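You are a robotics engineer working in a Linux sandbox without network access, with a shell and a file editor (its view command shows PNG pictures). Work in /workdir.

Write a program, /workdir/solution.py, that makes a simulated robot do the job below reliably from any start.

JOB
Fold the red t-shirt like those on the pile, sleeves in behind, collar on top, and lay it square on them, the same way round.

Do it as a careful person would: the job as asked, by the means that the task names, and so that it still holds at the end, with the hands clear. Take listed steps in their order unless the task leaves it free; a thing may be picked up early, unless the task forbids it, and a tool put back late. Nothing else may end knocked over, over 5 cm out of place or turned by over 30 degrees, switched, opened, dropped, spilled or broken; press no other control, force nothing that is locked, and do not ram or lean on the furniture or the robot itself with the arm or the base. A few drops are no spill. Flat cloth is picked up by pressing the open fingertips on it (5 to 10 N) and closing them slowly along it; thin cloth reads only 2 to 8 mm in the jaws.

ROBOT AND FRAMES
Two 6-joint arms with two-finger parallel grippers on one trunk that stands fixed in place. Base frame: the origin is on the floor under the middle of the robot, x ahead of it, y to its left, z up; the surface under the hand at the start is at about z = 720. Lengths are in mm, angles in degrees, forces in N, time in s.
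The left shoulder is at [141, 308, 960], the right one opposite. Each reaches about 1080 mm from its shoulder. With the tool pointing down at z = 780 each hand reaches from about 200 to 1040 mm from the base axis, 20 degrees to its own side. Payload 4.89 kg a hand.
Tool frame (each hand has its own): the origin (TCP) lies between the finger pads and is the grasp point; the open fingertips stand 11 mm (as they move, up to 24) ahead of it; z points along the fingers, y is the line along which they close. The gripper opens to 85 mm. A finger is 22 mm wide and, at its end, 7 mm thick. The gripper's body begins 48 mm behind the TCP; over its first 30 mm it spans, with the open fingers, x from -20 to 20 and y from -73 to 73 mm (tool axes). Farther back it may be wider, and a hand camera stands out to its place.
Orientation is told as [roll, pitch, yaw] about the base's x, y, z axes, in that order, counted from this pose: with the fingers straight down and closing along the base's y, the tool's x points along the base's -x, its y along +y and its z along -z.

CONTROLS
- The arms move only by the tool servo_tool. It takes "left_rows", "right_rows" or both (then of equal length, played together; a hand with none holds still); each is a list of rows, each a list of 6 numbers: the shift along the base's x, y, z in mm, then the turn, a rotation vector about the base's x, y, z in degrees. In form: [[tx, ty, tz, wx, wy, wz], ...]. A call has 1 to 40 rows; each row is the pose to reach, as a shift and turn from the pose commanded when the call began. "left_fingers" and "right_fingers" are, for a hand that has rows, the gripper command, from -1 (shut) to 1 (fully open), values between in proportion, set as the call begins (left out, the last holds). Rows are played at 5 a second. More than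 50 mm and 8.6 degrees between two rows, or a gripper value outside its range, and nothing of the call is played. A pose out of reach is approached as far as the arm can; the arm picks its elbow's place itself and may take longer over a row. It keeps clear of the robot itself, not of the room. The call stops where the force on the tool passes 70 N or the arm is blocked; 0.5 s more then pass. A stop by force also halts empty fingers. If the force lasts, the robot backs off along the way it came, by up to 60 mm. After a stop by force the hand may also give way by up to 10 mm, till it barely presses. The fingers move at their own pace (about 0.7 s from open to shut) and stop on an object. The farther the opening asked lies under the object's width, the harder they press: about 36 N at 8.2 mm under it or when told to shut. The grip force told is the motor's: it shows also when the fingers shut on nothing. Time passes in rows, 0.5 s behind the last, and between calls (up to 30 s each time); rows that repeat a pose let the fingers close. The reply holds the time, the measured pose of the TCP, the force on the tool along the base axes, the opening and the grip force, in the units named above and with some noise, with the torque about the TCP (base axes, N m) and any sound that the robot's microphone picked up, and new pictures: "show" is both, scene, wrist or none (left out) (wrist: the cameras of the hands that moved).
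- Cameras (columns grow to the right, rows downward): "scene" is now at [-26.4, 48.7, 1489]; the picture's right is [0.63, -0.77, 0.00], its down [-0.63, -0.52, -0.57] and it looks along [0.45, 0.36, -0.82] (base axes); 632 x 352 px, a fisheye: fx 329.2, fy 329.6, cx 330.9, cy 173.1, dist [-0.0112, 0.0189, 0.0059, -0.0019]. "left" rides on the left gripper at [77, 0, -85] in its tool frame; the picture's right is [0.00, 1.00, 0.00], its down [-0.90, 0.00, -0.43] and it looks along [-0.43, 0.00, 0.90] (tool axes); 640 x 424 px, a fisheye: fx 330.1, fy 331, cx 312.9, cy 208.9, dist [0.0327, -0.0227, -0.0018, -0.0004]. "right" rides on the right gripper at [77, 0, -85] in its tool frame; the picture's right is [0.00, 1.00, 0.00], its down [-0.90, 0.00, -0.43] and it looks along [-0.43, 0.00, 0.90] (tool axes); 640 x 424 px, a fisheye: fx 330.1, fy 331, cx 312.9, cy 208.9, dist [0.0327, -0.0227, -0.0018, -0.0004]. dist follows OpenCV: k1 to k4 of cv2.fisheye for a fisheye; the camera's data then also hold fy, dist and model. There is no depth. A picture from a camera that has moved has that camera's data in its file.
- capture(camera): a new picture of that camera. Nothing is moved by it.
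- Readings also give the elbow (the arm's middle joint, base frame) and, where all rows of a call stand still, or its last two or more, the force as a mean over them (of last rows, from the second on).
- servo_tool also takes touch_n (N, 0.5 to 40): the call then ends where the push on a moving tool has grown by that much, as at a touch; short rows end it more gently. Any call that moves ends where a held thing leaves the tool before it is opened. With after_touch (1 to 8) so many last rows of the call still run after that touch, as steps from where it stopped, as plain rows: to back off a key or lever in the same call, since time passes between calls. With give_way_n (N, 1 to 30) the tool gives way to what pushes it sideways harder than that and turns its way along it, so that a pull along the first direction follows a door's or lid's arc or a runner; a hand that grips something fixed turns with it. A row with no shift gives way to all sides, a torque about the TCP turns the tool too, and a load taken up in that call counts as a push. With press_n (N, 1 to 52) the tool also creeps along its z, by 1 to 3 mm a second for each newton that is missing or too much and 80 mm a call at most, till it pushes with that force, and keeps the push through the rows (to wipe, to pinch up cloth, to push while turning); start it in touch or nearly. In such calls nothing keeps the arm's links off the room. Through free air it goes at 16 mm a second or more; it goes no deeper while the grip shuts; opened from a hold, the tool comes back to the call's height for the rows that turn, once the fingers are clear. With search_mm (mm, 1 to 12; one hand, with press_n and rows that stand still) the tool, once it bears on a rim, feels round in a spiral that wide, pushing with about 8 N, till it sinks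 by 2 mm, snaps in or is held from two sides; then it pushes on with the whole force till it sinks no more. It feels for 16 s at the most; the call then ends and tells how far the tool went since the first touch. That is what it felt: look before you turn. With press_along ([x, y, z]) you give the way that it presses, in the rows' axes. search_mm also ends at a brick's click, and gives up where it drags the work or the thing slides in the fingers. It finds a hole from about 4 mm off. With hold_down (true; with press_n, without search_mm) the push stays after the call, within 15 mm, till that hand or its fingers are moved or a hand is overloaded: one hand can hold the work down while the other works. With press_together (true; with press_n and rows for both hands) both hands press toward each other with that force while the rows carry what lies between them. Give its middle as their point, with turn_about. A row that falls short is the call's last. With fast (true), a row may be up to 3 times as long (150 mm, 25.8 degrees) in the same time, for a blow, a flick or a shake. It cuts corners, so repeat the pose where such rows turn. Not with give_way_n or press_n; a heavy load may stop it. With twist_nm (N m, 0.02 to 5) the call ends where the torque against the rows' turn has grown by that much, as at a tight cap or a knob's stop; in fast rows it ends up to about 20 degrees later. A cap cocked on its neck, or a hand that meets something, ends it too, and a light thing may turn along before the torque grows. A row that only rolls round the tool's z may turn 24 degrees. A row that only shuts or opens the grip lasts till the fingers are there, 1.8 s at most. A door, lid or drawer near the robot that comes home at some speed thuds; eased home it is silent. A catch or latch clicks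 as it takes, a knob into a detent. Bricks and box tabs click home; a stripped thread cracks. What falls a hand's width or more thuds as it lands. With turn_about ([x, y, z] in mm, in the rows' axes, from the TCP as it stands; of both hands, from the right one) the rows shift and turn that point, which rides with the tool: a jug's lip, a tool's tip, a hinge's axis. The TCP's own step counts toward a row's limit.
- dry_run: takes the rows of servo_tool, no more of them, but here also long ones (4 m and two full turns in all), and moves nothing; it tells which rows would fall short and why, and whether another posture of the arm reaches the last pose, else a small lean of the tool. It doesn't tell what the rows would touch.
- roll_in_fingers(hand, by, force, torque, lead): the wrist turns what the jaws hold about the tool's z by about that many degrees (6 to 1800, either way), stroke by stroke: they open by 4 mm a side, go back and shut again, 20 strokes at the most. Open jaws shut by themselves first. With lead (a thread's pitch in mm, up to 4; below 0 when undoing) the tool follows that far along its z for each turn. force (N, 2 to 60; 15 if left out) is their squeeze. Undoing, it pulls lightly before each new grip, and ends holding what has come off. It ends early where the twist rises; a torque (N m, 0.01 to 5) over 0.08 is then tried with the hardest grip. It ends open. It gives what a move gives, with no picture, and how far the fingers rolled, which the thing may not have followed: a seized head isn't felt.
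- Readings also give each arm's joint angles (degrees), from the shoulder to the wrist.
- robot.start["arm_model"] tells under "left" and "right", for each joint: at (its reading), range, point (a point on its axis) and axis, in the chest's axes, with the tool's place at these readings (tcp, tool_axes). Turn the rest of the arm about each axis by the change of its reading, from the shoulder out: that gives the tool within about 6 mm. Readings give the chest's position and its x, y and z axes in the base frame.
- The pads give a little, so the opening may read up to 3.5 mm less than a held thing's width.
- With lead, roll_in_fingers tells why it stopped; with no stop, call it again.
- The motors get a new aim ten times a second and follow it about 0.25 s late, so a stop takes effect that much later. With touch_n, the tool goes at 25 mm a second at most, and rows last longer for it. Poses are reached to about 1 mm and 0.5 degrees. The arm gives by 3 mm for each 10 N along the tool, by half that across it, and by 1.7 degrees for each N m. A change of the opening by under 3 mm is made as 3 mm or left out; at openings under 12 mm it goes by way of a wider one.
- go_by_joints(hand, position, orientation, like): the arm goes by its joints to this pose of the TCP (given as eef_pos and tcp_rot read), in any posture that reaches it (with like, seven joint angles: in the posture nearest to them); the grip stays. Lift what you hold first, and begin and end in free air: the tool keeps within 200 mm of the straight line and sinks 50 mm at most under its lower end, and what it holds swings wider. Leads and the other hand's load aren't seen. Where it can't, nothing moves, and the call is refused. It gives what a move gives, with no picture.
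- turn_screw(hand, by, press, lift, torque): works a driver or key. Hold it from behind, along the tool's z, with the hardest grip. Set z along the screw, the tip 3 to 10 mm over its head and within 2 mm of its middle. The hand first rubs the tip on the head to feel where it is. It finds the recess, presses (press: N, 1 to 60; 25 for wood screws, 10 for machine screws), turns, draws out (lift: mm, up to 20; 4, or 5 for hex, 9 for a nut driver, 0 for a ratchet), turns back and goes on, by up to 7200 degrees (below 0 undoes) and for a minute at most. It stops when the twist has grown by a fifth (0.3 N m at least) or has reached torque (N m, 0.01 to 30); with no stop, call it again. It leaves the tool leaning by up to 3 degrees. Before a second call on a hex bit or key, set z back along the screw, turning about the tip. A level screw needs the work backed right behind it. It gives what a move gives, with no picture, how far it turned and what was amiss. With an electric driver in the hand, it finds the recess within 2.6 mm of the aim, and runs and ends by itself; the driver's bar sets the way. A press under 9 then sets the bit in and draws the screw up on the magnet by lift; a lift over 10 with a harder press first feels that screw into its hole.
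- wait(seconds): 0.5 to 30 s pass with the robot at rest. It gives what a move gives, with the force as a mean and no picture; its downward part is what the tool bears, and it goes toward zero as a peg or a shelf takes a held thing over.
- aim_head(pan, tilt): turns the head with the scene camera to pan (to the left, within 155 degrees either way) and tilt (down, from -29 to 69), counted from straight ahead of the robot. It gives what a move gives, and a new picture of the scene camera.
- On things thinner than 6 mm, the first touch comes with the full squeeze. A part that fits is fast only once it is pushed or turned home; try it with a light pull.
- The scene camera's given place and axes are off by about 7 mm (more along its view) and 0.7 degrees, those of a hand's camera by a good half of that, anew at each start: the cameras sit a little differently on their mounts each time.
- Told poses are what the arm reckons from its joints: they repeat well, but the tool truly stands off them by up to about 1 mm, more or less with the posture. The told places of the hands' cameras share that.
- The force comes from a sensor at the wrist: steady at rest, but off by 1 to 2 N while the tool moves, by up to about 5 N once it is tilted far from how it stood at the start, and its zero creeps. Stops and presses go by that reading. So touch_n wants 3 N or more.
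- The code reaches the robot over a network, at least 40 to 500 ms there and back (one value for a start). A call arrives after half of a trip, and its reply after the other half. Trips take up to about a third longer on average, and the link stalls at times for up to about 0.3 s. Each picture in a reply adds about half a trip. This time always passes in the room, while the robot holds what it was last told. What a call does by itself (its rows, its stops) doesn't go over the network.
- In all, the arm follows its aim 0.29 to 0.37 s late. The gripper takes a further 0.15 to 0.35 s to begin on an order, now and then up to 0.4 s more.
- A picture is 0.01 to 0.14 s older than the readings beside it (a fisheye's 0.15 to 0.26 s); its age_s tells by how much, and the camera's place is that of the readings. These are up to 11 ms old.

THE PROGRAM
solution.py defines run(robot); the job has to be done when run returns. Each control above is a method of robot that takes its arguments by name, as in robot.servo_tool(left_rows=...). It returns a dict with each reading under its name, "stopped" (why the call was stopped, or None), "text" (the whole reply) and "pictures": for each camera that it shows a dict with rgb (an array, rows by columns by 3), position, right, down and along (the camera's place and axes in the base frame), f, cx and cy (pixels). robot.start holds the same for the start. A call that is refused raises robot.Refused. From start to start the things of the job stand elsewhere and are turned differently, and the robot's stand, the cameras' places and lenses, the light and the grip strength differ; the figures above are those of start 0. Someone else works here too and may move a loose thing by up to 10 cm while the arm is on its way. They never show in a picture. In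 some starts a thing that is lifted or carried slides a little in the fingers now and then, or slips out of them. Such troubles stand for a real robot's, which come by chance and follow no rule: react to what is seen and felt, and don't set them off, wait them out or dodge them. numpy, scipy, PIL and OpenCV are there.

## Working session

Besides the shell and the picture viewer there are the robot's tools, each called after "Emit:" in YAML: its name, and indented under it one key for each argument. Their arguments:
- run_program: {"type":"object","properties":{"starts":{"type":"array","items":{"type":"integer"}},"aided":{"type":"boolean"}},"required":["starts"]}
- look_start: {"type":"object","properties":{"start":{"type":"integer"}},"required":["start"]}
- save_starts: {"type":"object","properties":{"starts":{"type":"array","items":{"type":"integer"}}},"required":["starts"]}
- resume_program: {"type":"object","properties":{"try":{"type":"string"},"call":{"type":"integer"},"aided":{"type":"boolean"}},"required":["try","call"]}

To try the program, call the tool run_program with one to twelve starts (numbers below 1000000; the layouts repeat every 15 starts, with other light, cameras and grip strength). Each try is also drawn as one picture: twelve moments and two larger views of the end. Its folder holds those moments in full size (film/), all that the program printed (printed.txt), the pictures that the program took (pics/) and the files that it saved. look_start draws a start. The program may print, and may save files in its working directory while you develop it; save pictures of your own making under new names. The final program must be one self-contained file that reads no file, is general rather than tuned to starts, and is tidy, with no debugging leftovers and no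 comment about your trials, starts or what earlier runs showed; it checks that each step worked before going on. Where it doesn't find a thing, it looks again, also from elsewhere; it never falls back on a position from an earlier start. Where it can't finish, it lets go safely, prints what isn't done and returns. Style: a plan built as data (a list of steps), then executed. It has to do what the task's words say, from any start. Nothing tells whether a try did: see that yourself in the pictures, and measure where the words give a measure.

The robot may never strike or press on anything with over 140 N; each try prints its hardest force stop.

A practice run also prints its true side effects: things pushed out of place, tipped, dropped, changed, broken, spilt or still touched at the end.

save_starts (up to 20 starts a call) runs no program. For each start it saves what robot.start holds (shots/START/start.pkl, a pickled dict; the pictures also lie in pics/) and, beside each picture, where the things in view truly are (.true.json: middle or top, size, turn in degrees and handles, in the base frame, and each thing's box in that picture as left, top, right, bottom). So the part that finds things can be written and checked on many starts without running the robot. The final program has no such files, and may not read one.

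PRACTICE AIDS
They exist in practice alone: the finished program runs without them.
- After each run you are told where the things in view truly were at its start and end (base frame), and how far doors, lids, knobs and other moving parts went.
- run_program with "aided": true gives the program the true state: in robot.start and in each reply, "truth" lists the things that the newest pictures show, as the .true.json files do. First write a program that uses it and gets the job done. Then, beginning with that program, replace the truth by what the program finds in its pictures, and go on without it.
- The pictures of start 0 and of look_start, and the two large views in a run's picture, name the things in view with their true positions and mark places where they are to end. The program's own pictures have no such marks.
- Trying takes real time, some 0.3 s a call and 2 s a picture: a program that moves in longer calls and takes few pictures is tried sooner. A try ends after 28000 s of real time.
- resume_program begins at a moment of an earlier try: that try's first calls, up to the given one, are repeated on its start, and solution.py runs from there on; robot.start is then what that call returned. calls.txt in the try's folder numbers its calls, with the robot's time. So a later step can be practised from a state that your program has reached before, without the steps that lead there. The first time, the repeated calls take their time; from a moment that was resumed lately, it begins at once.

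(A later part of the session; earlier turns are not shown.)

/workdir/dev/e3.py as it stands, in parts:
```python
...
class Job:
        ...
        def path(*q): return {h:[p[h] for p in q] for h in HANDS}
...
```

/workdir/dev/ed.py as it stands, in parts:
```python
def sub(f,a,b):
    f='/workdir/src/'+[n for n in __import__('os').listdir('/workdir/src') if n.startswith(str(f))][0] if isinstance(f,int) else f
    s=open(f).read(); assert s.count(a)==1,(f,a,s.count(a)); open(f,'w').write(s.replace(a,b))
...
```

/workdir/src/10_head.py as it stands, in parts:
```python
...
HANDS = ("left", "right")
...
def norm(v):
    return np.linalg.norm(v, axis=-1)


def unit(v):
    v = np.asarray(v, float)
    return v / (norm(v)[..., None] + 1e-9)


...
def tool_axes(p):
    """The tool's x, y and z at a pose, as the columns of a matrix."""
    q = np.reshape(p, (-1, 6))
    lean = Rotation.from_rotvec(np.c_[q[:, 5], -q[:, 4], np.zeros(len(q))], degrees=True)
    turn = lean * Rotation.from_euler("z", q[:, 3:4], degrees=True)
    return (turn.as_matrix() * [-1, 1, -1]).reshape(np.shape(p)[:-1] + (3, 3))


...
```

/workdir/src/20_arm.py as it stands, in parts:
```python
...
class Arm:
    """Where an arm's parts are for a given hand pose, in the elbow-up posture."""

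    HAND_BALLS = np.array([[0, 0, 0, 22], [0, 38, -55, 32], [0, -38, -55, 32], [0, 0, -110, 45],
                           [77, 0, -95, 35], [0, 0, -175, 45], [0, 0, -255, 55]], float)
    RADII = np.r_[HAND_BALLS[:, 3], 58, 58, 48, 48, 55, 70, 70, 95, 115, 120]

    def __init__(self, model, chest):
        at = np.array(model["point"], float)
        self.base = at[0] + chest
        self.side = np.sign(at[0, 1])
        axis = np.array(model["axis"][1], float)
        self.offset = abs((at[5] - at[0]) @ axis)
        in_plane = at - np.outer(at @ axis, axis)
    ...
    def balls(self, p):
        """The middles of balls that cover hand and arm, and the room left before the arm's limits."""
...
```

```bash
cd /workdir && cat dev/ed.py dev/build.py dev/full.py dev/rec.py dev/g1.py; cat dev/mock.py
```

```text
def sub(f,a,b):
    f='/workdir/src/'+[n for n in __import__('os').listdir('/workdir/src') if n.startswith(str(f))][0] if isinstance(f,int) else f
    s=open(f).read(); assert s.count(a)==1,(f,a,s.count(a)); open(f,'w').write(s.replace(a,b))
def between(f,a,b,new):
    f='/workdir/src/'+[n for n in __import__('os').listdir('/workdir/src') if n.startswith(str(f))][0] if isinstance(f,int) else f
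    s=open(f).read(); assert s.count(a)==1,(f,a,s.count(a)); i=s.index(a); j=len(s) if b is None else s.index(b,i+1); open(f,'w').write(s[:i]+new+s[j:])
"""build.py [dev file] [run:call[:var]]... : solution.py = src (+ recorder + dev file + resume contexts)"""
import sys,glob,re,pickle,ast,numpy as np
src=''.join(open(f).read() for f in sorted(glob.glob('/workdir/src/*.py')))
if len(sys.argv)>1:
    src+=open('/workdir/dev/rec.py').read(); ctx=[]
    for a in sys.argv[2:]:
        run,call,*var=a.split(':'); L=open(f'/workdir/runs/{run}/log.txt').read(); call=int(call)
        m=re.search(rf'^CTX {call} (.*)',L,re.M)
        if m: c=ast.literal_eval(m.group(1))
        else:
            sys.path.insert(0,'/workdir/dev'); from sv import *
            allp=[q for q in pictures('/workdir/runs/'+run) if q[0]<30]; E=Eyes.__new__(Eyes); E.room=Room({}); M=E.mat([q[3] for q in allp if q[1]=='start' and q[0]>0][:6])
            t=[t for q in allp for t in q[4].get('truth',[]) if 'teal' in t['name']][0]
            err=eval(re.search(r'^cal (.*)',L,re.M).group(1),{'array':list}); T=[o[3] for o in observations('/workdir/runs/'+run) if o[1]==call][0]
            at=[float(x) for x in re.search(rf'^#{call-2} .*\|l (\S+) (\S+) (\S+)',L,re.M).groups()]
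            c=dict(at=at,error=err,mat=[*M.origin.round().tolist(),float(bearing(M.forward)),*M.size.round().tolist()],pile=[*t['centre'][:2],t['yaw']+90,216,175],near=T['centre'][:2])
        c['var']=eval(f'dict({":".join(var)})'); ctx.append(c)
    S=pickle.load(open('/workdir/shots/0/start.pkl','rb'))
    src+=f"\nCTX={ctx!r}\nARM_MODEL={S['arm_model']!r}\n"+open(sys.argv[1]).read()
open('/workdir/solution.py','w').write(src)

CAP=400
_run=run
def run(robot):
    robot=Rec(robot); guarded(lambda:_run(robot))

# ======== practice only
import pickle, time, sys, traceback
_log=open('log.txt','w'); _obs=open('obs.pkl','wb'); np.set_printoptions(precision=1,suppress=True,linewidth=200)
def log(*a): print(*a,file=_log,flush=True)
class Rec:
    def __init__(s,robot):
        global REC; REC=s
        s._r=robot; s.start=robot.start; s.Refused=robot.Refused; s.tag='start'; s.t0=time.time(); s.n=0; s.truth=None; s.t=robot.start.get('t'); s.all={}
        s.f=open('shots.pkl','wb'); s.keep('start',robot.start)
    def keep(s,name,res):
        for t in res.get('truth') or []:
            s.all[t['name']]=t
            if 'red' in t['name']: s.truth=t
        if res.get('pictures'): pickle.dump((s.n,s.tag,res),s.f); s.f.flush()
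    def __getattr__(s,name):
        def call(**k):
            res=getattr(s._r,name)(**k)
            if name=='dry_run': log('   dry:',res['text'][:400].replace('\n',' / ')); return res
            s.n+=1; s.keep(name,res); s.t=res.get('t',s.t)
            if 'left_eef_pos' in res:
                o=' '.join(f'{a}={round(v,2) if isinstance(v,float) else v}' for a,v in k.items() if 'rows' not in a and a!='fast').replace('_fingers','')
                f=lambda v:' '.join(f'{x:.0f}' for x in v)
                st=res['stopped'] or ''
                log(f"#{s.n} [{time.time()-s.t0:.0f}] t={res['t']} n={max([len(v) for a,v in k.items() if 'rows' in a] or [0])} {o} {'touch' if 'as much as' in st else 'STOP '+st[:200] if st else ''}",
                    *[f"|{h[0]} {f(res[h+'_eef_pos'][:2])} {res[h+'_eef_pos'][2]} r {f(res[h+'_tcp_rot'])} F {f(res[h+'_force'])} w{res[h+'_gripper_width']}" for h in HANDS if h+'_rows' in k])
                extra=[l for l in res['text'].split('\n') if not l.startswith(('t:','left_','right_','chest','head','stopped')) and 'joints allow' not in l and l.strip() and 'picture' not in l]
                if extra: log('     ',' / '.join(extra)[:300])
            return res
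        return call
_LAST=[]
def _keep(cls):
    init=cls.__init__
    def f(s,pictures,*a): init(s,pictures,*a); s.pictures=pictures
    cls.__init__=f
_keep(TopView)
class Late(BaseException): pass
def _fmt(x):
    if isinstance(x,Rectangle): return f'R({x.origin.round(1)} {bearing(x.forward):.1f} {x.size.round(1)})'
    if isinstance(x,Frame): return f'F({x.origin.round(1)} {bearing(x.forward):.1f})'
    if isinstance(x,tuple): return '('+' '.join(map(_fmt,x))+')'
    if isinstance(x,(float,np.floating)): return f'{x:.2f}'
    if isinstance(x,np.ndarray): return str(x) if x.size<7 else ''
    return str(x) if isinstance(x,(int,str,np.bool_,type(None))) else ''
def _trace(cls,name,tag=True):
    f=getattr(cls,name)
    def g(s,*a,**k):
        if tag: REC.tag=name; log('>>',name,*map(_fmt,a))
        try: r=f(s,*a,**k)
        except Trouble as e: log('!! trouble in',name,e); raise
        if r is not None or not tag: log('  =',name,_fmt(r))
        return r
    setattr(cls,name,g)
def _looked(f):
    def g(s,*a,**k):
        r=f(s,*a,**k); sh=s.shirt; T=REC.truth
        log('OBS',REC.tag,REC.n,sh.middle,'area',sh.area,'print',sh.print_area,{k:v for k,v in (T or {}).items() if k not in('name','corners','box')})
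        pickle.dump((REC.tag,REC.n,[vars(p) for p in sh.view.pictures],T,dict(z=sh.view.z,middle=sh.middle,pile=s.room.pile.corners(),top=s.room.pile_top)),_obs); _obs.flush()
        F=lambda f:None if f is None else [*f.origin.round(1).tolist(),round(float(bearing(f.forward)),2),*getattr(f,'size',np.zeros(0)).round(1).tolist()]
        log('CTX',REC.n,dict(at=s.hands.at['left'][:3].round().tolist(),right=s.hands.at['right'][:3].round().tolist(),error={h:v.round(2).tolist() for h,v in s.eyes.error.items()},mat=F(s.room.mat),pile=F(s.room.pile),top=float(s.room.pile_top),near=sh.middle.round().tolist(),z=float(sh.view.z),frame=F(s.frame),laid=F(s.laid),moves=[m and m.__func__.label for m in s.moves]))
        if REC.t>CAP: raise Late()
        return r
    return g
CAP=1e9
Job.look=_looked(Job.look)
for _n in [n for n in vars(Job) if n.startswith(('hold_','fold_','turn_','survey','draw_','stack','take_','inspect','smooth','square'))]: _trace(Job,_n); getattr(Job,_n).label=_n
for _c,_ns in ((Job,'neck flat_frame folded'),(Eyes,'mat pile has_moved spot_pile'),(Handling,'feel_height put_down'),(Hands,'can_follow'),(Pattern,'find_hem find_sleeve'),(Outline,'edge')):
    for _n in _ns.split(): _trace(_c,_n,False)
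def resumed(robot):
    """a Job for a resumed try, from the embedded context"""
    now=robot.wait(seconds=0.5); c=min(CTX,key=lambda c:norm(np.array(c['at'])-now['left_eef_pos'])+norm(np.array(c.get('right',now['right_eef_pos']))-now['right_eef_pos'])); log('context',c)
    p=dict(rgb=np.zeros((9,9,3),'u1'),position=np.zeros(3),right=[1,0,0],down=[0,1,0],along=[0,0,1],f=9,cx=4,cy=4)
    robot.start=dict(now,arm_model=ARM_MODEL,pictures={h:p for h in (*HANDS,'scene')}); robot.start['chest position']=[0,0,960.]
    J=Job(robot); J.eyes.mount={h:np.array([77.,0,-85]) for h in HANDS}; J.eyes.error={h:np.array(v) for h,v in c['error'].items()}
    R=lambda q:q and (Rectangle(q[:2],heading(q[2]),*q[3:]) if q[3:] else Frame(q[:2],heading(q[2]))); J.room.set_mat(R(c['mat'])); J.room.pile=R(c['pile']); J.room.pile_top=c.get('top',762.)
    J.frame,J.laid=R(c.get('frame')),R(c.get('laid')); J.moves=[m and getattr(J,m) for m in c.get('moves',[])]
    return J,c
def guarded(f):
    try: f()
    except Late: log('LATE'); print('late')
    except Exception: log(traceback.format_exc()); print(traceback.format_exc()[-600:])
    log('TRUTH',{k:(t['centre'],t.get('yaw')) for k,t in REC.all.items()}); print('t',REC.t)
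import re
def run(robot):
    robot=Rec(robot); J=Job(robot); guarded(J.survey); H=J.hands; H.travel({}); R=Room(H.arms); R.middle=J.room.middle
    rng=np.random.default_rng(int(abs(robot.start['left_eef_pos'][1]*10))); out=[]; t0=time.time()
    start={h:pose((560,300*H.arms[h].side),1000,0) for h in HANDS}; H.travel(start)
    s=np.linspace(0,1,25)[:,None]
    while len(out)<350 and time.time()-t0<500:
        N=400; mid=np.c_[rng.uniform(300,900,N),rng.uniform(-450,450,N)]; ang=rng.uniform(-20,200,N); z=np.where(rng.random(N)<.6,rng.uniform(750,1000,N),rng.uniform(1000,1230,N))
        gap=np.where(rng.random(N)<.5,rng.uniform(60,140,N),rng.uniform(140,450,N)); E={}
        for h,a in H.arms.items():
            xy=mid+a.side*gap[:,None]/2*heading(ang); az=a.azimuth(xy)
            E[h]=a.leaning_to_reach(pose(xy,z,az+rng.uniform(-140,140,N),rng.normal(0,14,(N,2))*(rng.random((N,1))<.5)))
        reach=np.minimum(*[H.arms[h].balls(E[h])[1] for h in HANDS]); r=R.for_hands(E)
        for i in np.flatnonzero((reach>10)&(r<-40)&(r>-130))[:12]:
            for _ in range(20):
                A={h:a.leaning_to_reach(E[h][i]+np.r_[a.side*rng.uniform(40,130)*heading(ang[i]*.5+45)+rng.normal(0,50,2),0,0,0,0]) for h,a in H.arms.items()}
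                lead={h:start[h]+s*(A[h]-start[h]) for h in HANDS}
                if R.for_hands(lead).min()>25: break
            else: continue
            P={h:np.vstack([lead[h][[8,16]],A[h]+s*(E[h][i]-A[h])]) for h in HANDS}
            if min(H.arms[h].balls(P[h])[1].min() for h in HANDS)<5: continue
            try: t=robot._r.dry_run(**{h+'_rows':H.steps_to(h,p) for h,p in P.items()})['text']
            except robot.Refused as e: log(e); continue
            out.append((P,t))
    pickle.dump((robot.start['arm_model'],out),open('dry.pkl','wb')); print(len(out),time.time()-t0)
"""kinematic stand-in for the robot: catches crashes and bad rows; the cloth never moves"""
import pickle,json,sys,os,numpy as np,cv2
from scipy.spatial.transform import Rotation as Rot
sys.path.insert(0,'/workdir/dev'); from cam import Cam
class Refused(Exception): pass
class Mock:
    Refused=Refused
    def __init__(s,i,G):
        s.G=G; s.start=pickle.load(open(f'/workdir/shots/{i}/start.pkl','rb')); th={}
        for c in ('scene','left','right'):
            for t in json.load(open(f'/workdir/shots/{i}/pics/000_{c}.true.json'))['things']: th[t['name']]=t
        if len(th)<2: th['t']={'name':'folded teal t-shirt','centre':[200,-740,751],'yaw':-140}
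        s.start['truth']=s.truth=list(th.values()); s.t=0; s.st=dict(s.start); s.arm={h:G['Arm'](s.start['arm_model'][h],np.array([0,0,960.])) for h in ('left','right')}
        s.P={h:np.array(s.start[h+'_eef_pos']) for h in s.arm}; s.R={h:Rot.from_euler('xyz',s.start[h+'_tcp_rot'],degrees=True) for h in s.arm}
        s.P0,s.R0=dict(s.P),dict(s.R); s.start0=dict(s.start); s.yaw={h:0. for h in s.arm}; s.w={h:85. for h in s.arm}; s.worst=99
        s.room=G['Room'](s.arm)
        m=np.array(s.truth[0]['centre'][:2]); rot=i in(2,8,11)
        s.ang=-45 if rot else 0; s.mc={0:(600,210),1:(590,-20),2:(440,-380),3:(575,-10),4:(580,0),5:(690,195),6:(590,110),7:(640,0),8:(440,-400),9:(580,50),10:(680,0),11:(420,-420),12:(690,120),13:(590,-20),14:(570,-20)}[i%15]
        s.paint(None)
    def paint(s,poly):
        im=np.full((1400,1400,3),170,np.uint8); px=lambda q:((np.array(q)+[900,1400])/2)[...,::-1].astype(np.int32)
        def rect(c,a,l,w):
            f=s.G['heading'](a); g=s.G['left_of'](f); return np.array([c+f*l/2*x+g*w/2*y for x,y in((1,1),(1,-1),(-1,-1),(-1,1))])
        cv2.fillPoly(im,[px(rect(np.array(s.mc),s.ang,800,1200))],(80,120,165)); t=s.truth[1]
        cv2.fillPoly(im,[px(s.G['Frame'](t['centre'][:2],s.G['heading'](t['yaw']+90)).at(*(1.06*np.array([(-108,88),(92,88),(108,52),(93,0),(108,-52),(92,-88),(-108,-88)])).T))],(70,180,180))
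        cv2.fillPoly(im,[px(np.array(s.truth[0]['corners'])[:,:2] if poly is None else poly)],(200,70,60)); s.im=im
        if poly is not None and getattr(s,'face',0): cv2.circle(im,tuple(px(np.mean(poly,0)).tolist()),18,(240,235,230),-1)
    def pic(s,c):
        p=dict(s.start['pictures'][c])
        if c!='scene':
            D=s.R[c]*s.R0[c].inv(); p['position']=s.P[c]+D.apply(p['position']-s.P0[c])
            for k in('right','down','along'): p[k]=D.apply(p[k])
        C=Cam(p); h,w=C.rgb.shape[:2]; uv=np.stack(np.meshgrid(np.arange(w),np.arange(h)),-1); q=C.on_plane(uv,722)
        p['rgb']=cv2.remap(s.im,((q[...,1]+1400)/2).astype('f'),((q[...,0]+900)/2).astype('f'),1); return p
    def capture(s,camera): return {'pictures':{camera:s.pic(camera)},'truth':s.truth,'stopped':None,'text':''}
    def reply(s,show=None,stop=None):
        r=dict(s.start); r['t']=round(s.t,1); r['pictures']={}; r['stopped']=stop; r['text']=''
        for h in s.arm:
            r[h+'_eef_pos']=s.P[h].round(1).tolist(); r[h+'_tcp_rot']=s.R[h].as_euler('xyz',degrees=True).tolist(); r[h+'_gripper_width']=s.w[h]
            r[h+'_joint angles']=[0]*6+[s.arm[h].side*s.yaw[h]]; r['truth']=s.truth
            if show in('wrist','both'): r['pictures'][h]=s.pic(h)
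        if show in('scene','both'): r['pictures']['scene']=s.pic('scene')
        return r
    def aim_head(s,**k): return s.reply('scene')
    def wait(s,seconds): s.t+=seconds; return s.reply()
    def dry_run(s,**k):
        P={h:np.array([s.G['pose_from_reading'](s.P[h]+q[:3],(Rot.from_rotvec(q[3:],degrees=True)*s.R[h]).as_euler('xyz',degrees=True),s.yaw[h]) for q in np.array(k[h+'_rows'])]) for h in s.arm if h+'_rows' in k}
        assert all(len(p)<=40 for p in P.values()); r=s.room.for_hands(P).min(); return {'text':f'{r:.0f} '+('would fall short' if r<-12 else 'ok')+str({h:np.linalg.norm(p[:,4:],axis=1).max().round() for h,p in P.items()})}
    def servo_tool(s,show=None,fast=False,**k):
        json.dumps(k); poses={}; n=0; stop=None
        for h in s.arm:
            if h+'_fingers' in k:
                assert h+'_rows' in k and abs(k[h+'_fingers'])<=1; s.w[h]=max(4.,(k[h+'_fingers']+1)*42.5)
            rows=np.array(k.get(h+'_rows',[[0]*6]),float); assert 1<=len(rows)<=40; n=max(n,len(rows))
            a=np.vstack([np.zeros(6),rows]); R=Rot.from_rotvec(a[:,3:],degrees=True)
            if np.linalg.norm(np.diff(a[:,:3],axis=0),axis=1).max()>50*(1+2*fast) or np.degrees((R[1:]*R[:-1].inv()).magnitude().max())>8.6*(1+2*fast): raise Refused('step')
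            ps=[]
            for q,r in zip(rows,R[1:]):
                p=s.G['pose_from_reading'](s.P[h]+q[:3],(r*s.R[h]).as_euler('xyz',degrees=True),s.yaw[h]); s.yaw[h]=p[3]; ps.append(p)
            s.P[h]=s.P[h]+rows[-1,:3]; s.R[h]=R[-1]*s.R[h]; poses[h]=np.array(ps)
        for h in poses:
            if 'touch_n' in k and np.linalg.norm(s.P[h][:2]-s.truth[1]['centre'][:2])<110: s.P[h][2]=max(s.P[h][2],787)
        if 'touch_n' in k: stop='stopped in row 1 (x hand): the force on the tool changed by as much as was asked'
        r=s.room.for_hands(poses).min()
        if r<-8:
            i=np.argmin(s.room.for_hands(poses)); B=[s.arm[h].balls(poses[h][min(i,len(poses[h])-1)]) for h in s.arm]; g=np.linalg.norm(B[0][0][:,None]-B[1][0][None],axis=-1)-s.G['Arm'].RADII[:,None]-s.G['Arm'].RADII
            print('   tight',round(r),round(s.t),s.G['REC'].tag,'row',i,n,'gap',round(g.min()),np.array(np.unravel_index(g.argmin(),g.shape)),[(round(b[1]),round(s.room._round_arm(b[0]))) for b in B],[p[min(i,len(p)-1)].round().astype(int).tolist() for p in poses.values()])
        s.t+=n/5+.8; return s.reply(show,stop)

def hook(G,M):
    """ideal cloth: repaint the shirt after each handling step"""
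    H,Pn,Frame=G['Handling'],G['Pattern'],G['Frame']; half=np.array([Pn.HEM,Pn.ARMPIT,Pn.CUFF,Pn.TIP,Pn.HORN,Pn.NAPE]); flat=np.vstack([half,half[-2::-1]*(1,-1)])
    def show(poly): M.poly=np.array(poly); M.paint(M.poly)
    def refl(P,a,n): d=(P-a)@n; return P-2*np.maximum(d,0)[:,None]*n
    def dense(P): return G['resampled'](np.vstack([P,P[:1]]),5.)
    def union(P,a,n):
        im=np.zeros((3000,3000),'u1'); d=(P-a)@n
        for Q in (P-np.maximum(d,0)[:,None]*n, P-(d+np.maximum(d,0))[:,None]*n): cv2.fillPoly(im,[(Q+1500).astype('i')],1)
        im=cv2.morphologyEx(im,cv2.MORPH_OPEN,np.ones((5,5),'u1'))
        return max(cv2.findContours(im,cv2.RETR_EXTERNAL,cv2.CHAIN_APPROX_NONE)[0],key=len)[::4,0]-1500.
    M.show=show; M.flat=flat
    f0=H.lay_out
    def lay_out(s,*a,**k):
        fr=f0(s,*a,**k); show(fr.at(*np.array([(-15,0),(300,110),(470,0),(330,-110)]).T)); return fr
    H.lay_out=lay_out; f1=H.spread
    def spread(s,shirt,grips,span,drop,*a,**k):
        fr=f1(s,shirt,grips,span,drop,*a,**k); print('   spread',span,fr.origin.round(),G['bearing'](fr.forward).round())
        if span<330: M.face=1; show(fr.at(*(flat-(19,0)).T))
        elif span<460: show(fr.at(*np.array([(-15,235),(50,235),(60,160),(320,160),(320,-160),(60,-160),(50,-235),(-15,-235)]).T))
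        else:
            sg=M.sg; a,b=Pn.HEM*(1.,sg),Pn.TIP*(1,-sg); u=G['unit'](b-a); n=G['left_of'](u); n*=-np.sign(n@(Pn.NAPE-a)); Q=union(dense(flat),a,n)-(a+b)/2
            show(fr.at(-Q@n,sg*Q@u))
        return fr
    H.spread=spread; f4=H.follow
    def follow(s,shirt,track,offsets,*a,**k):
        f4(s,shirt,track,offsets,*a,**k); n=-G['heading'](track[0,3]-90)
        if track[-1,2]>760: M.face=1; c=s.room.pile.corners(); M.show(c.mean(0)+(c-c.mean(0))*1.08+20*G['unit'](c.mean(0)))
        else: show(union(dense(M.poly),track[0,:2]-4*n,n)+(track[-1,:2]-track[0,:2])+8*n)
    H.follow=follow
if __name__=='__main__':
    os.makedirs('/tmp/mock',exist_ok=True); os.chdir('/tmp/mock')
    for a in sys.argv[1:]:
        i=int(a.split(':')[0]); G={}; exec(compile(open('/workdir/solution.py').read(),'/workdir/solution.py','exec'),G); print('start',a); M=Mock(i,G); M.sg=1-2*(i%2); hook(G,M)
        if ':' in a:
            c=G['CTX'][int(a.split(':')[1])]; M.P['left']=np.array(c['at'],float); M.P['right']=np.array(c.get('right',[500,-400,1200.]),float); M.face=1
            f=c.get('frame'); M.show((G['Frame'](f[:2],G['heading'](f[2])) if f else G['Frame'](np.array(c['near'])-(180,0),(1,0))).at(*np.clip(M.flat,[-9,-92],[999,92]).T))
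        G['run'](M); os.system(f'cp log.txt log{i}.txt 2>/dev/null')
```

```bash
cd /workdir && ls runs | tail -20; ls runs/014_start2; python3 - <<'E'
import pickle
m,d=pickle.load(open('runs/014_start2/dry.pkl','rb'))
print(m)
print(len(d))
for p,t in d[:8]:
    print(t[:700]); print('--')
import collections,re
c=collections.Counter()
for r in ('014_start2','014_start0'):
    m,d=pickle.load(open(f'runs/{r}/dry.pkl','rb'))
    for p,t in d:
        for w in re.findall(r'row \d+: ([^;)]*)',t): c[re.sub(r'[\d.]+','N',w)]+=1
        if 'would fall short' not in t: c['OK '+t[:150]]+=1
for k,v in c.most_common(30): print(v,k)
E
```

```text
005_start13
005_start14
005_start3
005_start4
005_start5
005_start6
005_start7
005_start9
006_start13
007_start1
008_start13
009_start13
010_start13
011_start13
012_start13
013_start13
014_start0
014_start11
014_start2
014_start8
calls.txt
dry.pkl
film
film.png
log.txt
obs.pkl
pics
printed.txt
shots.pkl
solution.py
{'left': {'at': [32.69, 26.37, 0.0, 71.29, 97.59, 90.04, 32.73], 'range': [[-170.0, 170.0], [-95.0, 112.0], [0.0, 0.0], [2.0, 164.0], [-66.0, 273.0], [-170.0, 170.0], [-175.0, 175.0]], 'point': [[60.0, 420.0, 0.0], [-14.5, 303.9, 0.0], [-14.5, 303.9, 0.0], [215.1, 312.1, 380.8], [542.1, 102.3, 328.5], [473.5, -4.6, 328.5], [557.6, -58.4, 228.3]], 'axis': [[0.0, 0.0, -1.0], [0.5401, 0.8416, 0.0], [0.0, 0.0, 0.0], [0.5401, 0.8416, 0.0], [-0.5401, -0.8416, 0.0], [0.8416, -0.5401, -0.0013], [0.0007, -0.0013, 1.0]], 'slides': [False, False, False, False, False, False, False], 'tcp': [557.5, -58.3, 86.3], 'tool_axes': [[-1.0, -0.0007, 0.0007], [-0.0007, 1.0, 0.0013], [-0.0007, 0.0013, -1.0]]}, 'right': {'at': [-44.61, -16.46, 0.0, 121.82, 105.43, 90.12, -44.67], 'range': [[-170.0, 170.0], [-95.0, 112.0], [0.0, 0.0], [2.0, 164.0], [-66.0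, 273.0], [-170.0, 170.0], [-175.0, 175.0]], 'point': [[60.0, -420.0, 0.0], [156.9, -321.8, 0.0], [156.9, -321.8, 0.0], [-20.8, -330.4, 407.6], [248.3, -595.9, 303.8], [337.5, -505.5, 303.8], [408.6, -576.0, 203.9]], 'axis': [[0.0, 0.0, 1.0], [0.7023, 0.7119, 0.0], [0.0, 0.0, 0.0], [0.7023, 0.7119, 0.0], [-0.7023, -0.7119, 0.0], [-0.7119, 0.7023, -0.0012], [-0.0006, -0.0023, -1.0]], 'slides': [False, False, False, False, False, False, False], 'tcp': [408.5, -576.3, 61.8], 'tool_axes': [[-1.0, -0.001, 0.0006], [-0.001, 1.0, -0.0023], [-0.0006, -0.0023, -1.0]]}}
353
every row is in reach
--
every row is in reach
--
right hand would fall short: row 24 (row 24: the arm would meet the other arm; short by 4.0 mm and 0.0 degrees; another posture of the arm reaches the last pose)
--
every row is in reach
--
left hand would fall short: row 19 (row 19: the arm would meet the other arm; short by 6.0 mm and 0.0 degrees; no clear posture reaches the last pose from here; it does with the tool turned by [-5.0, -29.0, 3.0] degrees about the base axes)
--
every row is in reach
--
every row is in reach
--
every row is in reach
--
480 OK every row is in reach
253 the arm would meet the other arm
11 joint N at its end (N is at the shoulder
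1 the arm would meet the robot's body
```

```bash
cd /workdir && cat > dev/fit1.py <<'E'
import pickle,re,glob,numpy as np
exec(''.join(open(f).read() for f in sorted(glob.glob('/workdir/src/*.py'))))
S=[]
for r in ('014_start2','014_start0'):
    m,d=pickle.load(open(f'/workdir/runs/{r}/dry.pkl','rb')); A={h:Arm(m[h],np.array([0,0,960.])) for h in HANDS}
    for P,t in d:
        ks=[int(k) for k in re.findall(r'row (\d+): the arm would meet the other',t)]
        others=re.findall(r'row (\d+): (?!the arm would meet the other)',t)
        if others: continue
        L,R=(A[h].balls(P[h])[0] for h in HANDS); D=norm(L[:,:,None]-R[:,None])
        k=min(ks)-1 if ks else None
        S.append((D,k,P,t,L,R))
if __name__=='__main__':
    rad=Arm.RADII
    g=lambda D,rad:(D-rad[:,None]-rad)
    hit=[];ok=[]
    for D,k,P,t,*_ in S:
        G=g(D,rad)
        if k is not None:
            i=np.unravel_index(G[k].argmin(),G[k].shape); hit.append((G[k].min(),*sorted(i),k))
        else:
            j=G.min((1,2)).argmin(); i=np.unravel_index(G[j].argmin(),G[j].shape); ok.append((G[j].min(),*sorted(i)))
    hit=np.array(hit); ok=np.array(ok)
    print('hit pct',np.percentile(hit[:,0],[0,5,25,50,75,90,95,99,100]).round()); print('ok pct',np.percentile(ok[:,0],[0,1,5,25,50,75,100]).round())
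    import collections
    for key,n in collections.Counter((int(a),int(b)) for _,a,b,_ in hit).most_common(25):
        v=hit[(hit[:,1]==key[0])&(hit[:,2]==key[1]),0]; w=ok[(ok[:,1]==key[0])&(ok[:,2]==key[1]),0]
        print(key,n,np.percentile(v,[0,50,100]).round(),'ok',len(w),np.percentile(w,[0,50]).round() if len(w) else '')
    print(collections.Counter((int(a),int(b)) for _,a,b in ok).most_common(20))
    for D,k,P,t,*_ in S:
        if k is not None and g(D,rad)[k].min()>-5: print(g(D,rad)[k].min().round(),k,t[:200])
E
python3 dev/fit1.py
```

```text
hit pct [-82. -50. -35. -30. -21. -15. -10.  -0.  16.]
ok pct [-108.  -98.  -85.  -64.  -50.  -40.  -30.]
(6, 7) 95 [-39. -27.  -5.] ok 148 [-108.  -61.]
(6, 6) 48 [-38. -29. -15.] ok 77 [-99. -59.]
(3, 4) 22 [-67. -43. -24.] ok 99 [-72. -46.]
(5, 7) 12 [-28. -21.  -9.] ok 8 [-97. -68.]
(2, 2) 5 [-58. -45. -29.] ok 17 [-60. -38.]
(4, 4) 5 [-54. -43. -24.] ok 36 [-66. -46.]
(1, 2) 5 [-44. -37. -31.] ok 33 [-59. -42.]
(1, 4) 4 [-49. -39. -30.] ok 10 [-61. -40.]
(2, 4) 4 [-47. -35. -28.] ok 7 [-59. -41.]
(5, 6) 3 [-18. -17. -11.] ok 2 [-85. -69.]
(4, 16) 2 [-55. -49. -43.] ok 0 
(1, 3) 2 [-46. -41. -37.] ok 4 [-67. -55.]
(5, 15) 2 [-30. -27. -24.] ok 0 
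(4, 14) 2 [-45. -33. -21.] ok 0 
(3, 7) 1 [-21. -21. -21.] ok 2 [-74. -73.]
(6, 13) 1 [9. 9. 9.] ok 0 
(4, 15) 1 [-82. -82. -82.] ok 1 [-42. -42.]
(7, 8) 1 [-6. -6. -6.] ok 0 
(7, 14) 1 [-32. -32. -32.] ok 0 
(2, 16) 1 [-28. -28. -28.] ok 0 
(1, 7) 1 [16. 16. 16.] ok 0 
(3, 16) 1 [-31. -31. -31.] ok 0 
(6, 9) 1 [-14. -14. -14.] ok 1 [-46. -46.]
(2, 7) 1 [1. 1. 1.] ok 1 [-37. -37.]
[((6, 7), 148), ((3, 4), 99), ((6, 6), 77), ((4, 4), 36), ((1, 2), 33), ((2, 2), 17), ((1, 1), 12), ((1, 4), 10), ((5, 7), 8), ((2, 4), 7), ((3, 3), 5), ((1, 3), 4), ((2, 3), 4), ((7, 7), 2), ((5, 6), 2), ((5, 5), 2), ((6, 15), 2), ((3, 7), 2), ((4, 5), 2), ((7, 13), 1)]
9.0 9 right hand would fall short: row 10, 11 (row 10: the arm would meet the other arm; short by 7.0 mm and 0.0 degrees; no clear posture reaches the last pose from here; it does with the tool turned by [2
16.0 11 left hand would fall short: row 12 (row 12: the arm would meet the other arm; short by 5.0 mm and 0.0 degrees; another posture of the arm reaches the last pose)
1.0 15 left hand would fall short: row 16 (row 16: the arm would meet the other arm; short by 4.0 mm and 0.0 degrees; another posture of the arm reaches the last pose)
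```

```bash
cd /workdir && cat > dev/fit2.py <<'E'
exec(open('/workdir/dev/fit1.py').read().split("if __name__")[0])
import collections
def caps(B,P):
    """UR5e-like capsules from my joint points: (a,b,r,name)"""
    hand=B[:7]; inner,outer,elbow,eb,sh=B[7],B[8],B[12],B[13],B[16]
    ax=tool_axes(P); z=ax[:,2]; T=lambda v:P[:3]+ax@np.array(v,float)
    kn=P[:3]-Arm0.tool*z; u=unit(inner-outer); l=unit(kn-inner); f=unit(outer-elbow)
    return [(outer-20*u,outer+120*u,40,'w1'),(inner-10*l,inner+110*l,40,'w2'),(kn-20*z,kn+100*z,40,'w3'),(elbow+10*f,outer,38,'fore'),(elbow+20*u,elbow+140*u,55,'elb'),
        (eb,sh,50,'up'),(sh-100*u,sh+20*u,60,'sh'),(T((0,0,-130)),T((0,0,-75)),38,'grip'),(T((0,-45,-55)),T((0,45,-55)),22,'kn'),(T((0,0,-30)),T((0,0,10)),16,'tip'),(T((77,0,-100)),T((77,0,-95)),25,'cam')]
def dist(a,b,c,d):
    s=np.linspace(0,1,30)[:,None]; return norm((a+s*(b-a))[:,None]-(c+s*(d-c))[None]).min()
Arm0=A['left']; print(Arm0.tool,Arm0.wrist,Arm0.offset,Arm0.upper,Arm0.fore)
res=collections.defaultdict(list)
for D,k,P,t,L,R in S:
    if k is None: continue
    out=[]
    for kk in (k-1,k):
        a,b=caps(L[kk],P['left'][kk]),caps(R[kk],P['right'][kk])
        out.append(min((dist(x[0],x[1],y[0],y[1])-x[2]-y[2],tuple(sorted((x[3],y[3])))) for x in a for y in b))
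    res[out[1][1]].append((out[0][0],out[1][0]))
for key,v in sorted(res.items(),key=lambda kv:-len(kv[1])):
    v=np.array(v); print(key,len(v),'before',np.percentile(v[:,0],[0,10,50,90,100]).round(),'at',np.percentile(v[:,1],[0,10,50,90,100]).round())
E
python3 dev/fit2.py
```

```text
242.08931979508478 99.9892494221254 134.00354 424.97906201816056 392.0020387456536
('w2', 'w2') 107 before [-13.  -6.   0.   9.  22.] at [-18. -13.  -8.   0.  12.]
('w2', 'w3') 34 before [-6. -2.  4. 13. 22.] at [-14. -10.  -4.   7.  19.]
('cam', 'grip') 30 before [-53. -43. -24.  -7.  -4.] at [-57. -49. -29. -11.  -8.]
('grip', 'kn') 13 before [-19. -17. -15.  -8.  -7.] at [-27. -25. -21. -16. -13.]
('kn', 'kn') 10 before [-42. -34. -24. -12.  -3.] at [-42. -34. -26. -17. -12.]
('cam', 'kn') 4 before [-38. -33. -19.  -6.  -2.] at [-34. -31. -22. -14. -11.]
('cam', 'cam') 3 before [-31. -31. -30.  -7.  -1.] at [-38. -38. -35. -11.  -5.]
('w3', 'w3') 3 before [-15. -10.  10.  12.  12.] at [-14. -11.   2.   2.   2.]
('cam', 'up') 3 before [-2.  1. 11. 36. 43.] at [-8. -4. 10. 28. 33.]
('cam', 'w3') 2 before [-5. -5. -5. -4. -4.] at [-12. -12.  -9.  -6.  -6.]
('grip', 'grip') 2 before [-28. -27. -25. -23. -23.] at [-35. -35. -32. -30. -29.]
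('up', 'w2') 2 before [30. 31. 35. 40. 41.] at [27. 27. 30. 33. 33.]
('kn', 'w2') 2 before [25. 26. 30. 34. 35.] at [17. 18. 24. 29. 30.]
('elb', 'w2') 1 before [40. 40. 40. 40. 40.] at [31. 31. 31. 31. 31.]
('up', 'w3') 1 before [45. 45. 45. 45. 45.] at [37. 37. 37. 37. 37.]
('cam', 'sh') 1 before [6. 6. 6. 6. 6.] at [-3. -3. -3. -3. -3.]
('kn', 'sh') 1 before [24. 24. 24. 24. 24.] at [20. 20. 20. 20. 20.]
('grip', 'sh') 1 before [25. 25. 25. 25. 25.] at [19. 19. 19. 19. 19.]
('fore', 'w2') 1 before [8. 8. 8. 8. 8.] at [2. 2. 2. 2. 2.]
```

```bash
cd /workdir && python3 - <<'E'
import sys; sys.path.insert(0,'dev')
from ed import *
sub(20,"[0, 0, -175, 45], [0, 0, -255, 55]]","[0, 0, -175, 42], [0, 0, -252, 47]]")
sub(20,"58, 58, 48, 48, 55, 70, 70, 95, 115, 120]","50, 48, 45, 45, 50, 70, 80, 80, 82, 85]")
E
python3 dev/fit1.py | cut -c1-120
```

```text
hit pct [-67. -49. -25. -17.  -7.   1.   6.  10.  24.]
ok pct [-91. -85. -72. -56. -45. -35.   3.]
(6, 7) 90 [-22. -11.  11.] ok 131 [-91. -48.]
(3, 4) 36 [-67. -35.  -6.] ok 112 [-72. -45.]
(6, 6) 23 [-22. -13.  -1.] ok 51 [-83. -46.]
(5, 7) 14 [-17.  -9.   2.] ok 8 [-86. -57.]
(2, 4) 9 [-47. -28. -18.] ok 8 [-59. -45.]
(1, 2) 7 [-44. -35. -19.] ok 40 [-59. -38.]
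(2, 2) 6 [-58. -45. -22.] ok 24 [-60. -38.]
(4, 4) 6 [-54. -39. -24.] ok 39 [-66. -45.]
(1, 4) 5 [-49. -36. -21.] ok 12 [-63. -43.]
(5, 6) 3 [-8. -7.  2.] ok 3 [-56. -50.]
(2, 3) 2 [-26. -19. -12.] ok 4 [-58. -46.]
(1, 3) 2 [-46. -41. -37.] ok 5 [-67. -45.]
(1, 1) 2 [-18. -18. -18.] ok 16 [-56. -40.]
(4, 14) 2 [-30. -18.  -6.] ok 0 
(3, 7) 1 [-13. -13. -13.] ok 2 [-66. -65.]
(6, 13) 1 [7. 7. 7.] ok 0 
(4, 7) 1 [-15. -15. -15.] ok 1 [-42. -42.]
(4, 15) 1 [-49. -49. -49.] ok 1 [-9. -9.]
(5, 15) 1 [6. 6. 6.] ok 0 
(4, 16) 1 [-20. -20. -20.] ok 0 
(7, 14) 1 [-9. -9. -9.] ok 0 
(3, 3) 1 [-17. -17. -17.] ok 9 [-73. -47.]
(2, 16) 1 [7. 7. 7.] ok 0 
(6, 14) 1 [9. 9. 9.] ok 2 [-42. -23.]
(1, 7) 1 [24. 24. 24.] ok 0 
[((6, 7), 131), ((3, 4), 112), ((6, 6), 51), ((1, 2), 40), ((4, 4), 39), ((2, 2), 24), ((1, 1), 16), ((1, 4), 12), ((3, 
1.0 11 right hand would fall short: row 12 (row 12: the arm would meet the other arm; short by 4.0 mm and 0.0 degrees; n
7.0 12 left hand would fall short: row 13 (row 13: the arm would meet the other arm; short by 4.0 mm and 0.0 degrees; no
-4.0 11 left hand would fall short: row 12, 13 (row 12: the arm would meet the other arm; short by 7.0 mm and 0.0 degree
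8.0 20 left hand would fall short: row 21 (row 21: the arm would meet the other arm; short by 3.0 mm and 0.0 degrees; an
1.0 9 right hand would fall short: row 10 (row 10: the arm would meet the other arm; short by 5.0 mm and 0.0 degrees; an
-1.0 16 right hand would fall short: row 17 (row 17: the arm would meet the other arm; short by 4.0 mm and 0.0 degrees; 
1.0 18 left hand would fall short: row 19 (row 19: the arm would meet the other arm; short by 3.0 mm and 0.0 degrees; an
-3.0 24 left hand would fall short: row 26 (row 26: the arm would meet the other arm; short by 4.0 mm and 0.0 degrees; a
right hand would fall short: row 25, 26
0.0 20 left hand would fall short: row 22 (row 22: the arm would meet the other arm; short by 4.0 mm and 0.0 degrees; an
right hand would fall short: row 21, 22
-3.0 22 left hand would fall short: row 23, 24, 25, 26, 27 (row 23: the arm would meet the other arm; short by 7.0 mm an
1.0 19 left hand would fall short: row 20 (row 20: the arm would meet the other arm; short by 4.0 mm and 0.0 degrees; an
7.0 9 right hand would fall short: row 10, 11 (row 10: the arm would meet the other arm; short by 7.0 mm and 0.0 degrees
0.0 21 right hand would fall short: row 22 (row 22: the arm would meet the other arm; short by 4.0 mm and 0.0 degrees; n
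5.0 23 left hand would fall short: row 24, 25, 26 (row 24: the arm would meet the other arm; short by 4.0 mm and 0.0 deg
-4.0 15 right hand would fall short: row 16, 17 (row 16: the arm would meet the other arm; short by 7.0 mm and 0.0 degre
5.0 9 right hand would fall short: row 10 (row 10: the arm would meet the other arm; short by 5.0 mm and 0.0 degrees; an
-0.0 15 left hand would fall short: row 16 (row 16: the arm would meet the other arm; short by 4.0 mm and 0.0 degrees; a
-2.0 18 left hand would fall short: row 19, 20, 21, 22, 23, 24, 25, 26, 27 (row 19: the arm would meet the other arm; sh
0.0 23 right hand would fall short: row 24, 25 (row 24: the arm would meet the other arm; short by 7.0 mm and 0.0 degree
3.0 12 left hand would fall short: row 13, 14, 15, 16, 17, 18, 19, 20, 21, 22, 23, 24, 25, 26, 27 (row 13: the arm would
2.0 18 right hand would fall short: row 19 (row 19: the arm would meet the other arm; short by 6.0 mm and 0.0 degrees; a
2.0 17 right hand would fall short: row 18, 19, 20, 21, 22, 23, 24, 25, 26, 27 (row 18: the arm would meet the other arm
2.0 17 left hand would fall short: row 18, 19, 20 (row 18: the arm would meet the other arm; short by 5.0 mm and 0.0 deg
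right hand would fall short: ro
-2.0 12 left hand would fall short: row 13 (row 13: the arm would meet the other arm; short by 5.0 mm and 0.0 degrees; a
11.0 20 left hand would fall short: row 21 (row 21: the arm would meet the other arm; short by 4.0 mm and 0.0 degrees; a
-1.0 10 left hand would fall short: row 11 (row 11: the arm would meet the other arm; short by 3.0 mm and 0.0 degrees; a
-4.0 19 left hand would fall short: row 20 (row 20: the arm would meet the other arm; short by 4.0 mm and 0.0 degrees; a
6.0 15 right hand would fall short: row 16, 17, 18, 19, 20, 21, 22, 23, 24, 25, 26, 27 (row 16: the arm would meet the o
6.0 23 left hand would fall short: row 24, 25, 26 (row 24: the arm would meet the other arm; short by 8.0 mm and 0.0 deg
right hand would fall short: ro
0.0 16 left hand would fall short: row 17, 18 (row 17: the arm would meet the other arm; short by 6.0 mm and 0.0 degrees
-2.0 10 left hand would fall short: row 11 (row 11: the arm would meet the other arm; short by 5.0 mm and 0.0 degrees; n
2.0 20 right hand would fall short: row 21, 22, 23 (row 21: the arm would meet the other arm; short by 5.0 mm and 0.0 de
7.0 12 right hand would fall short: row 13, 14, 15, 16, 17, 18, 19, 20, 21, 22, 23, 24, 25, 26, 27 (row 13: the arm woul
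-4.0 23 left hand would fall short: row 24 (row 24: the arm would meet the other arm; short by 3.0 mm and 0.0 degrees; n
9.0 15 right hand would fall short: row 16, 17 (row 16: the arm would meet the other arm; short by 7.0 mm and 0.0 degree
-3.0 12 right hand would fall short: row 13 (row 13: the arm would meet the other arm; short by 5.0 mm and 0.0 degrees; 
24.0 11 left hand would fall short: row 12 (row 12: the arm would meet the other arm; short by 5.0 mm and 0.0 degrees; a
-3.0 16 left hand would fall short: row 17 (row 17: the arm would meet the other arm; short by 3.0 mm and 0.0 degrees; a
-2.0 24 left hand would fall short: row 25 (row 25: the arm would meet the other arm; short by 6.0 mm and 0.0 degrees; a
4.0 15 right hand would fall short: row 16 (row 16: the arm would meet the other arm; short by 3.0 mm and 0.0 degrees; a
2.0 10 right hand would fall short: row 11 (row 11: the arm would meet the other arm; short by 6.0 mm and 0.0 degrees; a
-2.0 19 right hand would fall short: row 20 (row 20: the arm would meet the other arm; short by 3.0 mm and 0.0 degrees; 
-5.0 15 left hand would fall short: row 16 (row 16: the arm would meet the other arm; short by 4.0 mm and 0.0 degrees; a
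-1.0 11 right hand would fall short: row 12 (row 12: the arm would meet the other arm; short by 5.0 mm and 0.0 degrees; 
-3.0 18 right hand would fall short: row 19, 20, 21, 22, 23, 24 (row 19: the arm would meet the other arm; short by 5.0 
7.0 19 left hand would fall short: row 20 (row 20: the arm would meet the other arm; short by 4.0 mm and 0.0 degrees; an
10.0 18 left hand would fall short: row 19, 20, 21 (row 19: the arm would meet the other arm; short by 8.0 mm and 0.0 de
9.0 15 left hand would fall short: row 16 (row 16: the arm would meet the other arm; short by 4.0 mm and 0.0 degrees; an
-3.0 20 left hand would fall short: row 21 (row 21: the arm would meet the other arm; short by 4.0 mm and 0.0 degrees; a
```

```bash
cd /workdir && for s in 11 8 2 0; do echo == $s; grep -n -B2 -A4 "touch_n" runs/014_start$s/log.txt | cut -c1-260 | head -12; grep -i "hardest\|force" runs/014_start$s/printed.txt | head; done; grep -h "touch_n=6" runs/009_start13/log.txt | head -8 | cut -c1-200
```

```text
== 11
7-  = spot_pile [ 170.4 -755.6]
8-#11 [28] t=12.5 n=7 right=-1.0  |l 452 243 1219.8 r 0 0 -24 F 0 -0 -0 w85.3 |r 170 -756 863.1 r -0 -0 -77 F -0 0 0 w0.0
9:#12 [35] t=17.0 n=22 touch_n=3.5 STOP stopped in row 20 (right hand): the force on the tool passed its limit at 70 N (the readings are from after the stop); the commanded pose is now the measured one |r 170 -755 781.2 r 0 0 -77 F -0 1 5 w0.0
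10-      stops so far: 1, the hardest at 70 N
11-#13 [37] t=18.2 n=2   |r 171 -756 861.5 r 0 0 -77 F 0 0 0 w0.0
12-      stops so far: 1, the hardest at 70 N
13-  = feel_height 756.20
== 8
7-  = spot_pile [ 215.4 -757.6]
8-#11 [25] t=11.4 n=7 right=-1.0  |l 454 246 1219.6 r 0 -0 -24 F 0 -0 0 w85.1 |r 216 -757 864.2 r 0 0 -74 F -0 0 0 w0.0
9:#12 [32] t=16.0 n=22 touch_n=3.5 touch |r 215 -756 780.0 r 0 0 -74 F -0 2 7 w0.0
10-#13 [35] t=17.1 n=2   |r 216 -758 862.4 r -0 -0 -74 F 0 0 -0 w0.0
11-  = feel_height 755.00
12-#14 [39] t=19.7 n=9   |l 267 -181 1219.1 r 0 0 -111 F 0 -0 0 w85.1 |r 385 -703 1219.1 r -0 0 -41 F -0 0 -0 w0.0
13-#16 [44] t=22.1 n=8   |l 366 -138 1219.5 r 0 -0 -21 F -0 0 0 w85.1 |r 385 -703 1219.1 r 0 0 -41 F -0 0 -0 w0.0
== 2
7-  = spot_pile [ 383.6 -684.6]
8-#11 [25] t=11.7 n=7 right=-1.0  |l 472 299 1220.0 r -0 0 -16 F 0 0 -1 w85.2 |r 384 -684 864.7 r 0 0 -60 F 0 -0 0 w0.0
9:#12 [32] t=15.9 n=22 touch_n=3.5 touch |r 383 -685 784.8 r 0 0 -60 F 0 -0 0 w0.0
10-#13 [34] t=17.0 n=2   |r 384 -685 864.5 r 0 0 -61 F 0 -0 -0 w0.0
11-  = feel_height 759.80
12-#14 [38] t=19.4 n=8   |l 376 -132 1219.7 r 0 0 -100 F 0 -0 -0 w85.2 |r 409 -670 1220.3 r -0 -0 -36 F 0 -0 -0 w0.0
13-#16 [43] t=21.8 n=8   |l 466 -71 1220.0 r -0 0 -10 F -0 -1 -0 w85.2 |r 409 -670 1220.3 r -0 -0 -36 F 0 -0 0 w0.0
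== 0
7-  = spot_pile [806.2 -88.2]
8-#11 [27] t=12.9 n=10 right=-1.0  |l 439 623 1220.3 r 0 -0 28 F 0 0 0 w85.2 |r 805 -88 863.8 r 0 0 -6 F -0 -0 0 w0.0
9:#12 [34] t=17.0 n=22 touch_n=3.5 touch |r 806 -88 784.4 r 0 0 -6 F 0 -0 -0 w0.0
10-#13 [35] t=18.0 n=2   |r 806 -88 864.2 r -0 -0 -6 F -1 0 -0 w0.0
11-  = feel_height 759.40
12-#14 [40] t=20.8 n=10   |l 528 249 1220.2 r 0 -0 -59 F -0 -0 -1 w85.2 |r 488 -387 1220.0 r -0 -0 4 F -0 0 -0 w0.0
13-#16 [45] t=23.2 n=8   |l 553 356 1219.8 r 0 -0 31 F -0 -0 -0 w85.2 |r 488 -387 1220.3 r -0 -0 4 F 0 -0 0 w0.0
#8 [18] t=154.4 n=6 touch_n=6 touch |l 604 275 745.0 r 0 0 -49 F -1 -0 1 w40.3
#9 [27] t=156.4 n=6 touch_n=6 touch |r 588 -13 745.0 r 0 0 40 F 0 -0 1 w40.3
#20 [151] t=184.8 n=6 touch_n=6 touch |r 368 126 745.0 r 0 0 13 F 0 -1 2 w40.3
#21 [166] t=186.9 n=6 touch_n=6 touch |l 727 213 744.9 r 0 -0 14 F -1 0 2 w40.3
#32 [339] t=212.5 n=6 touch_n=6 touch |r 409 -10 745.0 r 0 0 12 F 0 -0 2 w40.3
#33 [355] t=214.5 n=6 touch_n=6 touch |l 770 65 744.8 r 0 0 12 F -1 -0 2 w40.1
#44 [507] t=238.6 n=6 touch_n=6 touch |l 545 170 744.4 r 0 0 -76 F -1 -0 2 w56.4
#45 [533] t=240.5 n=6 touch_n=6 touch |r 578 38 744.1 r 0 0 104 F -0 -0 3 w55.9
```

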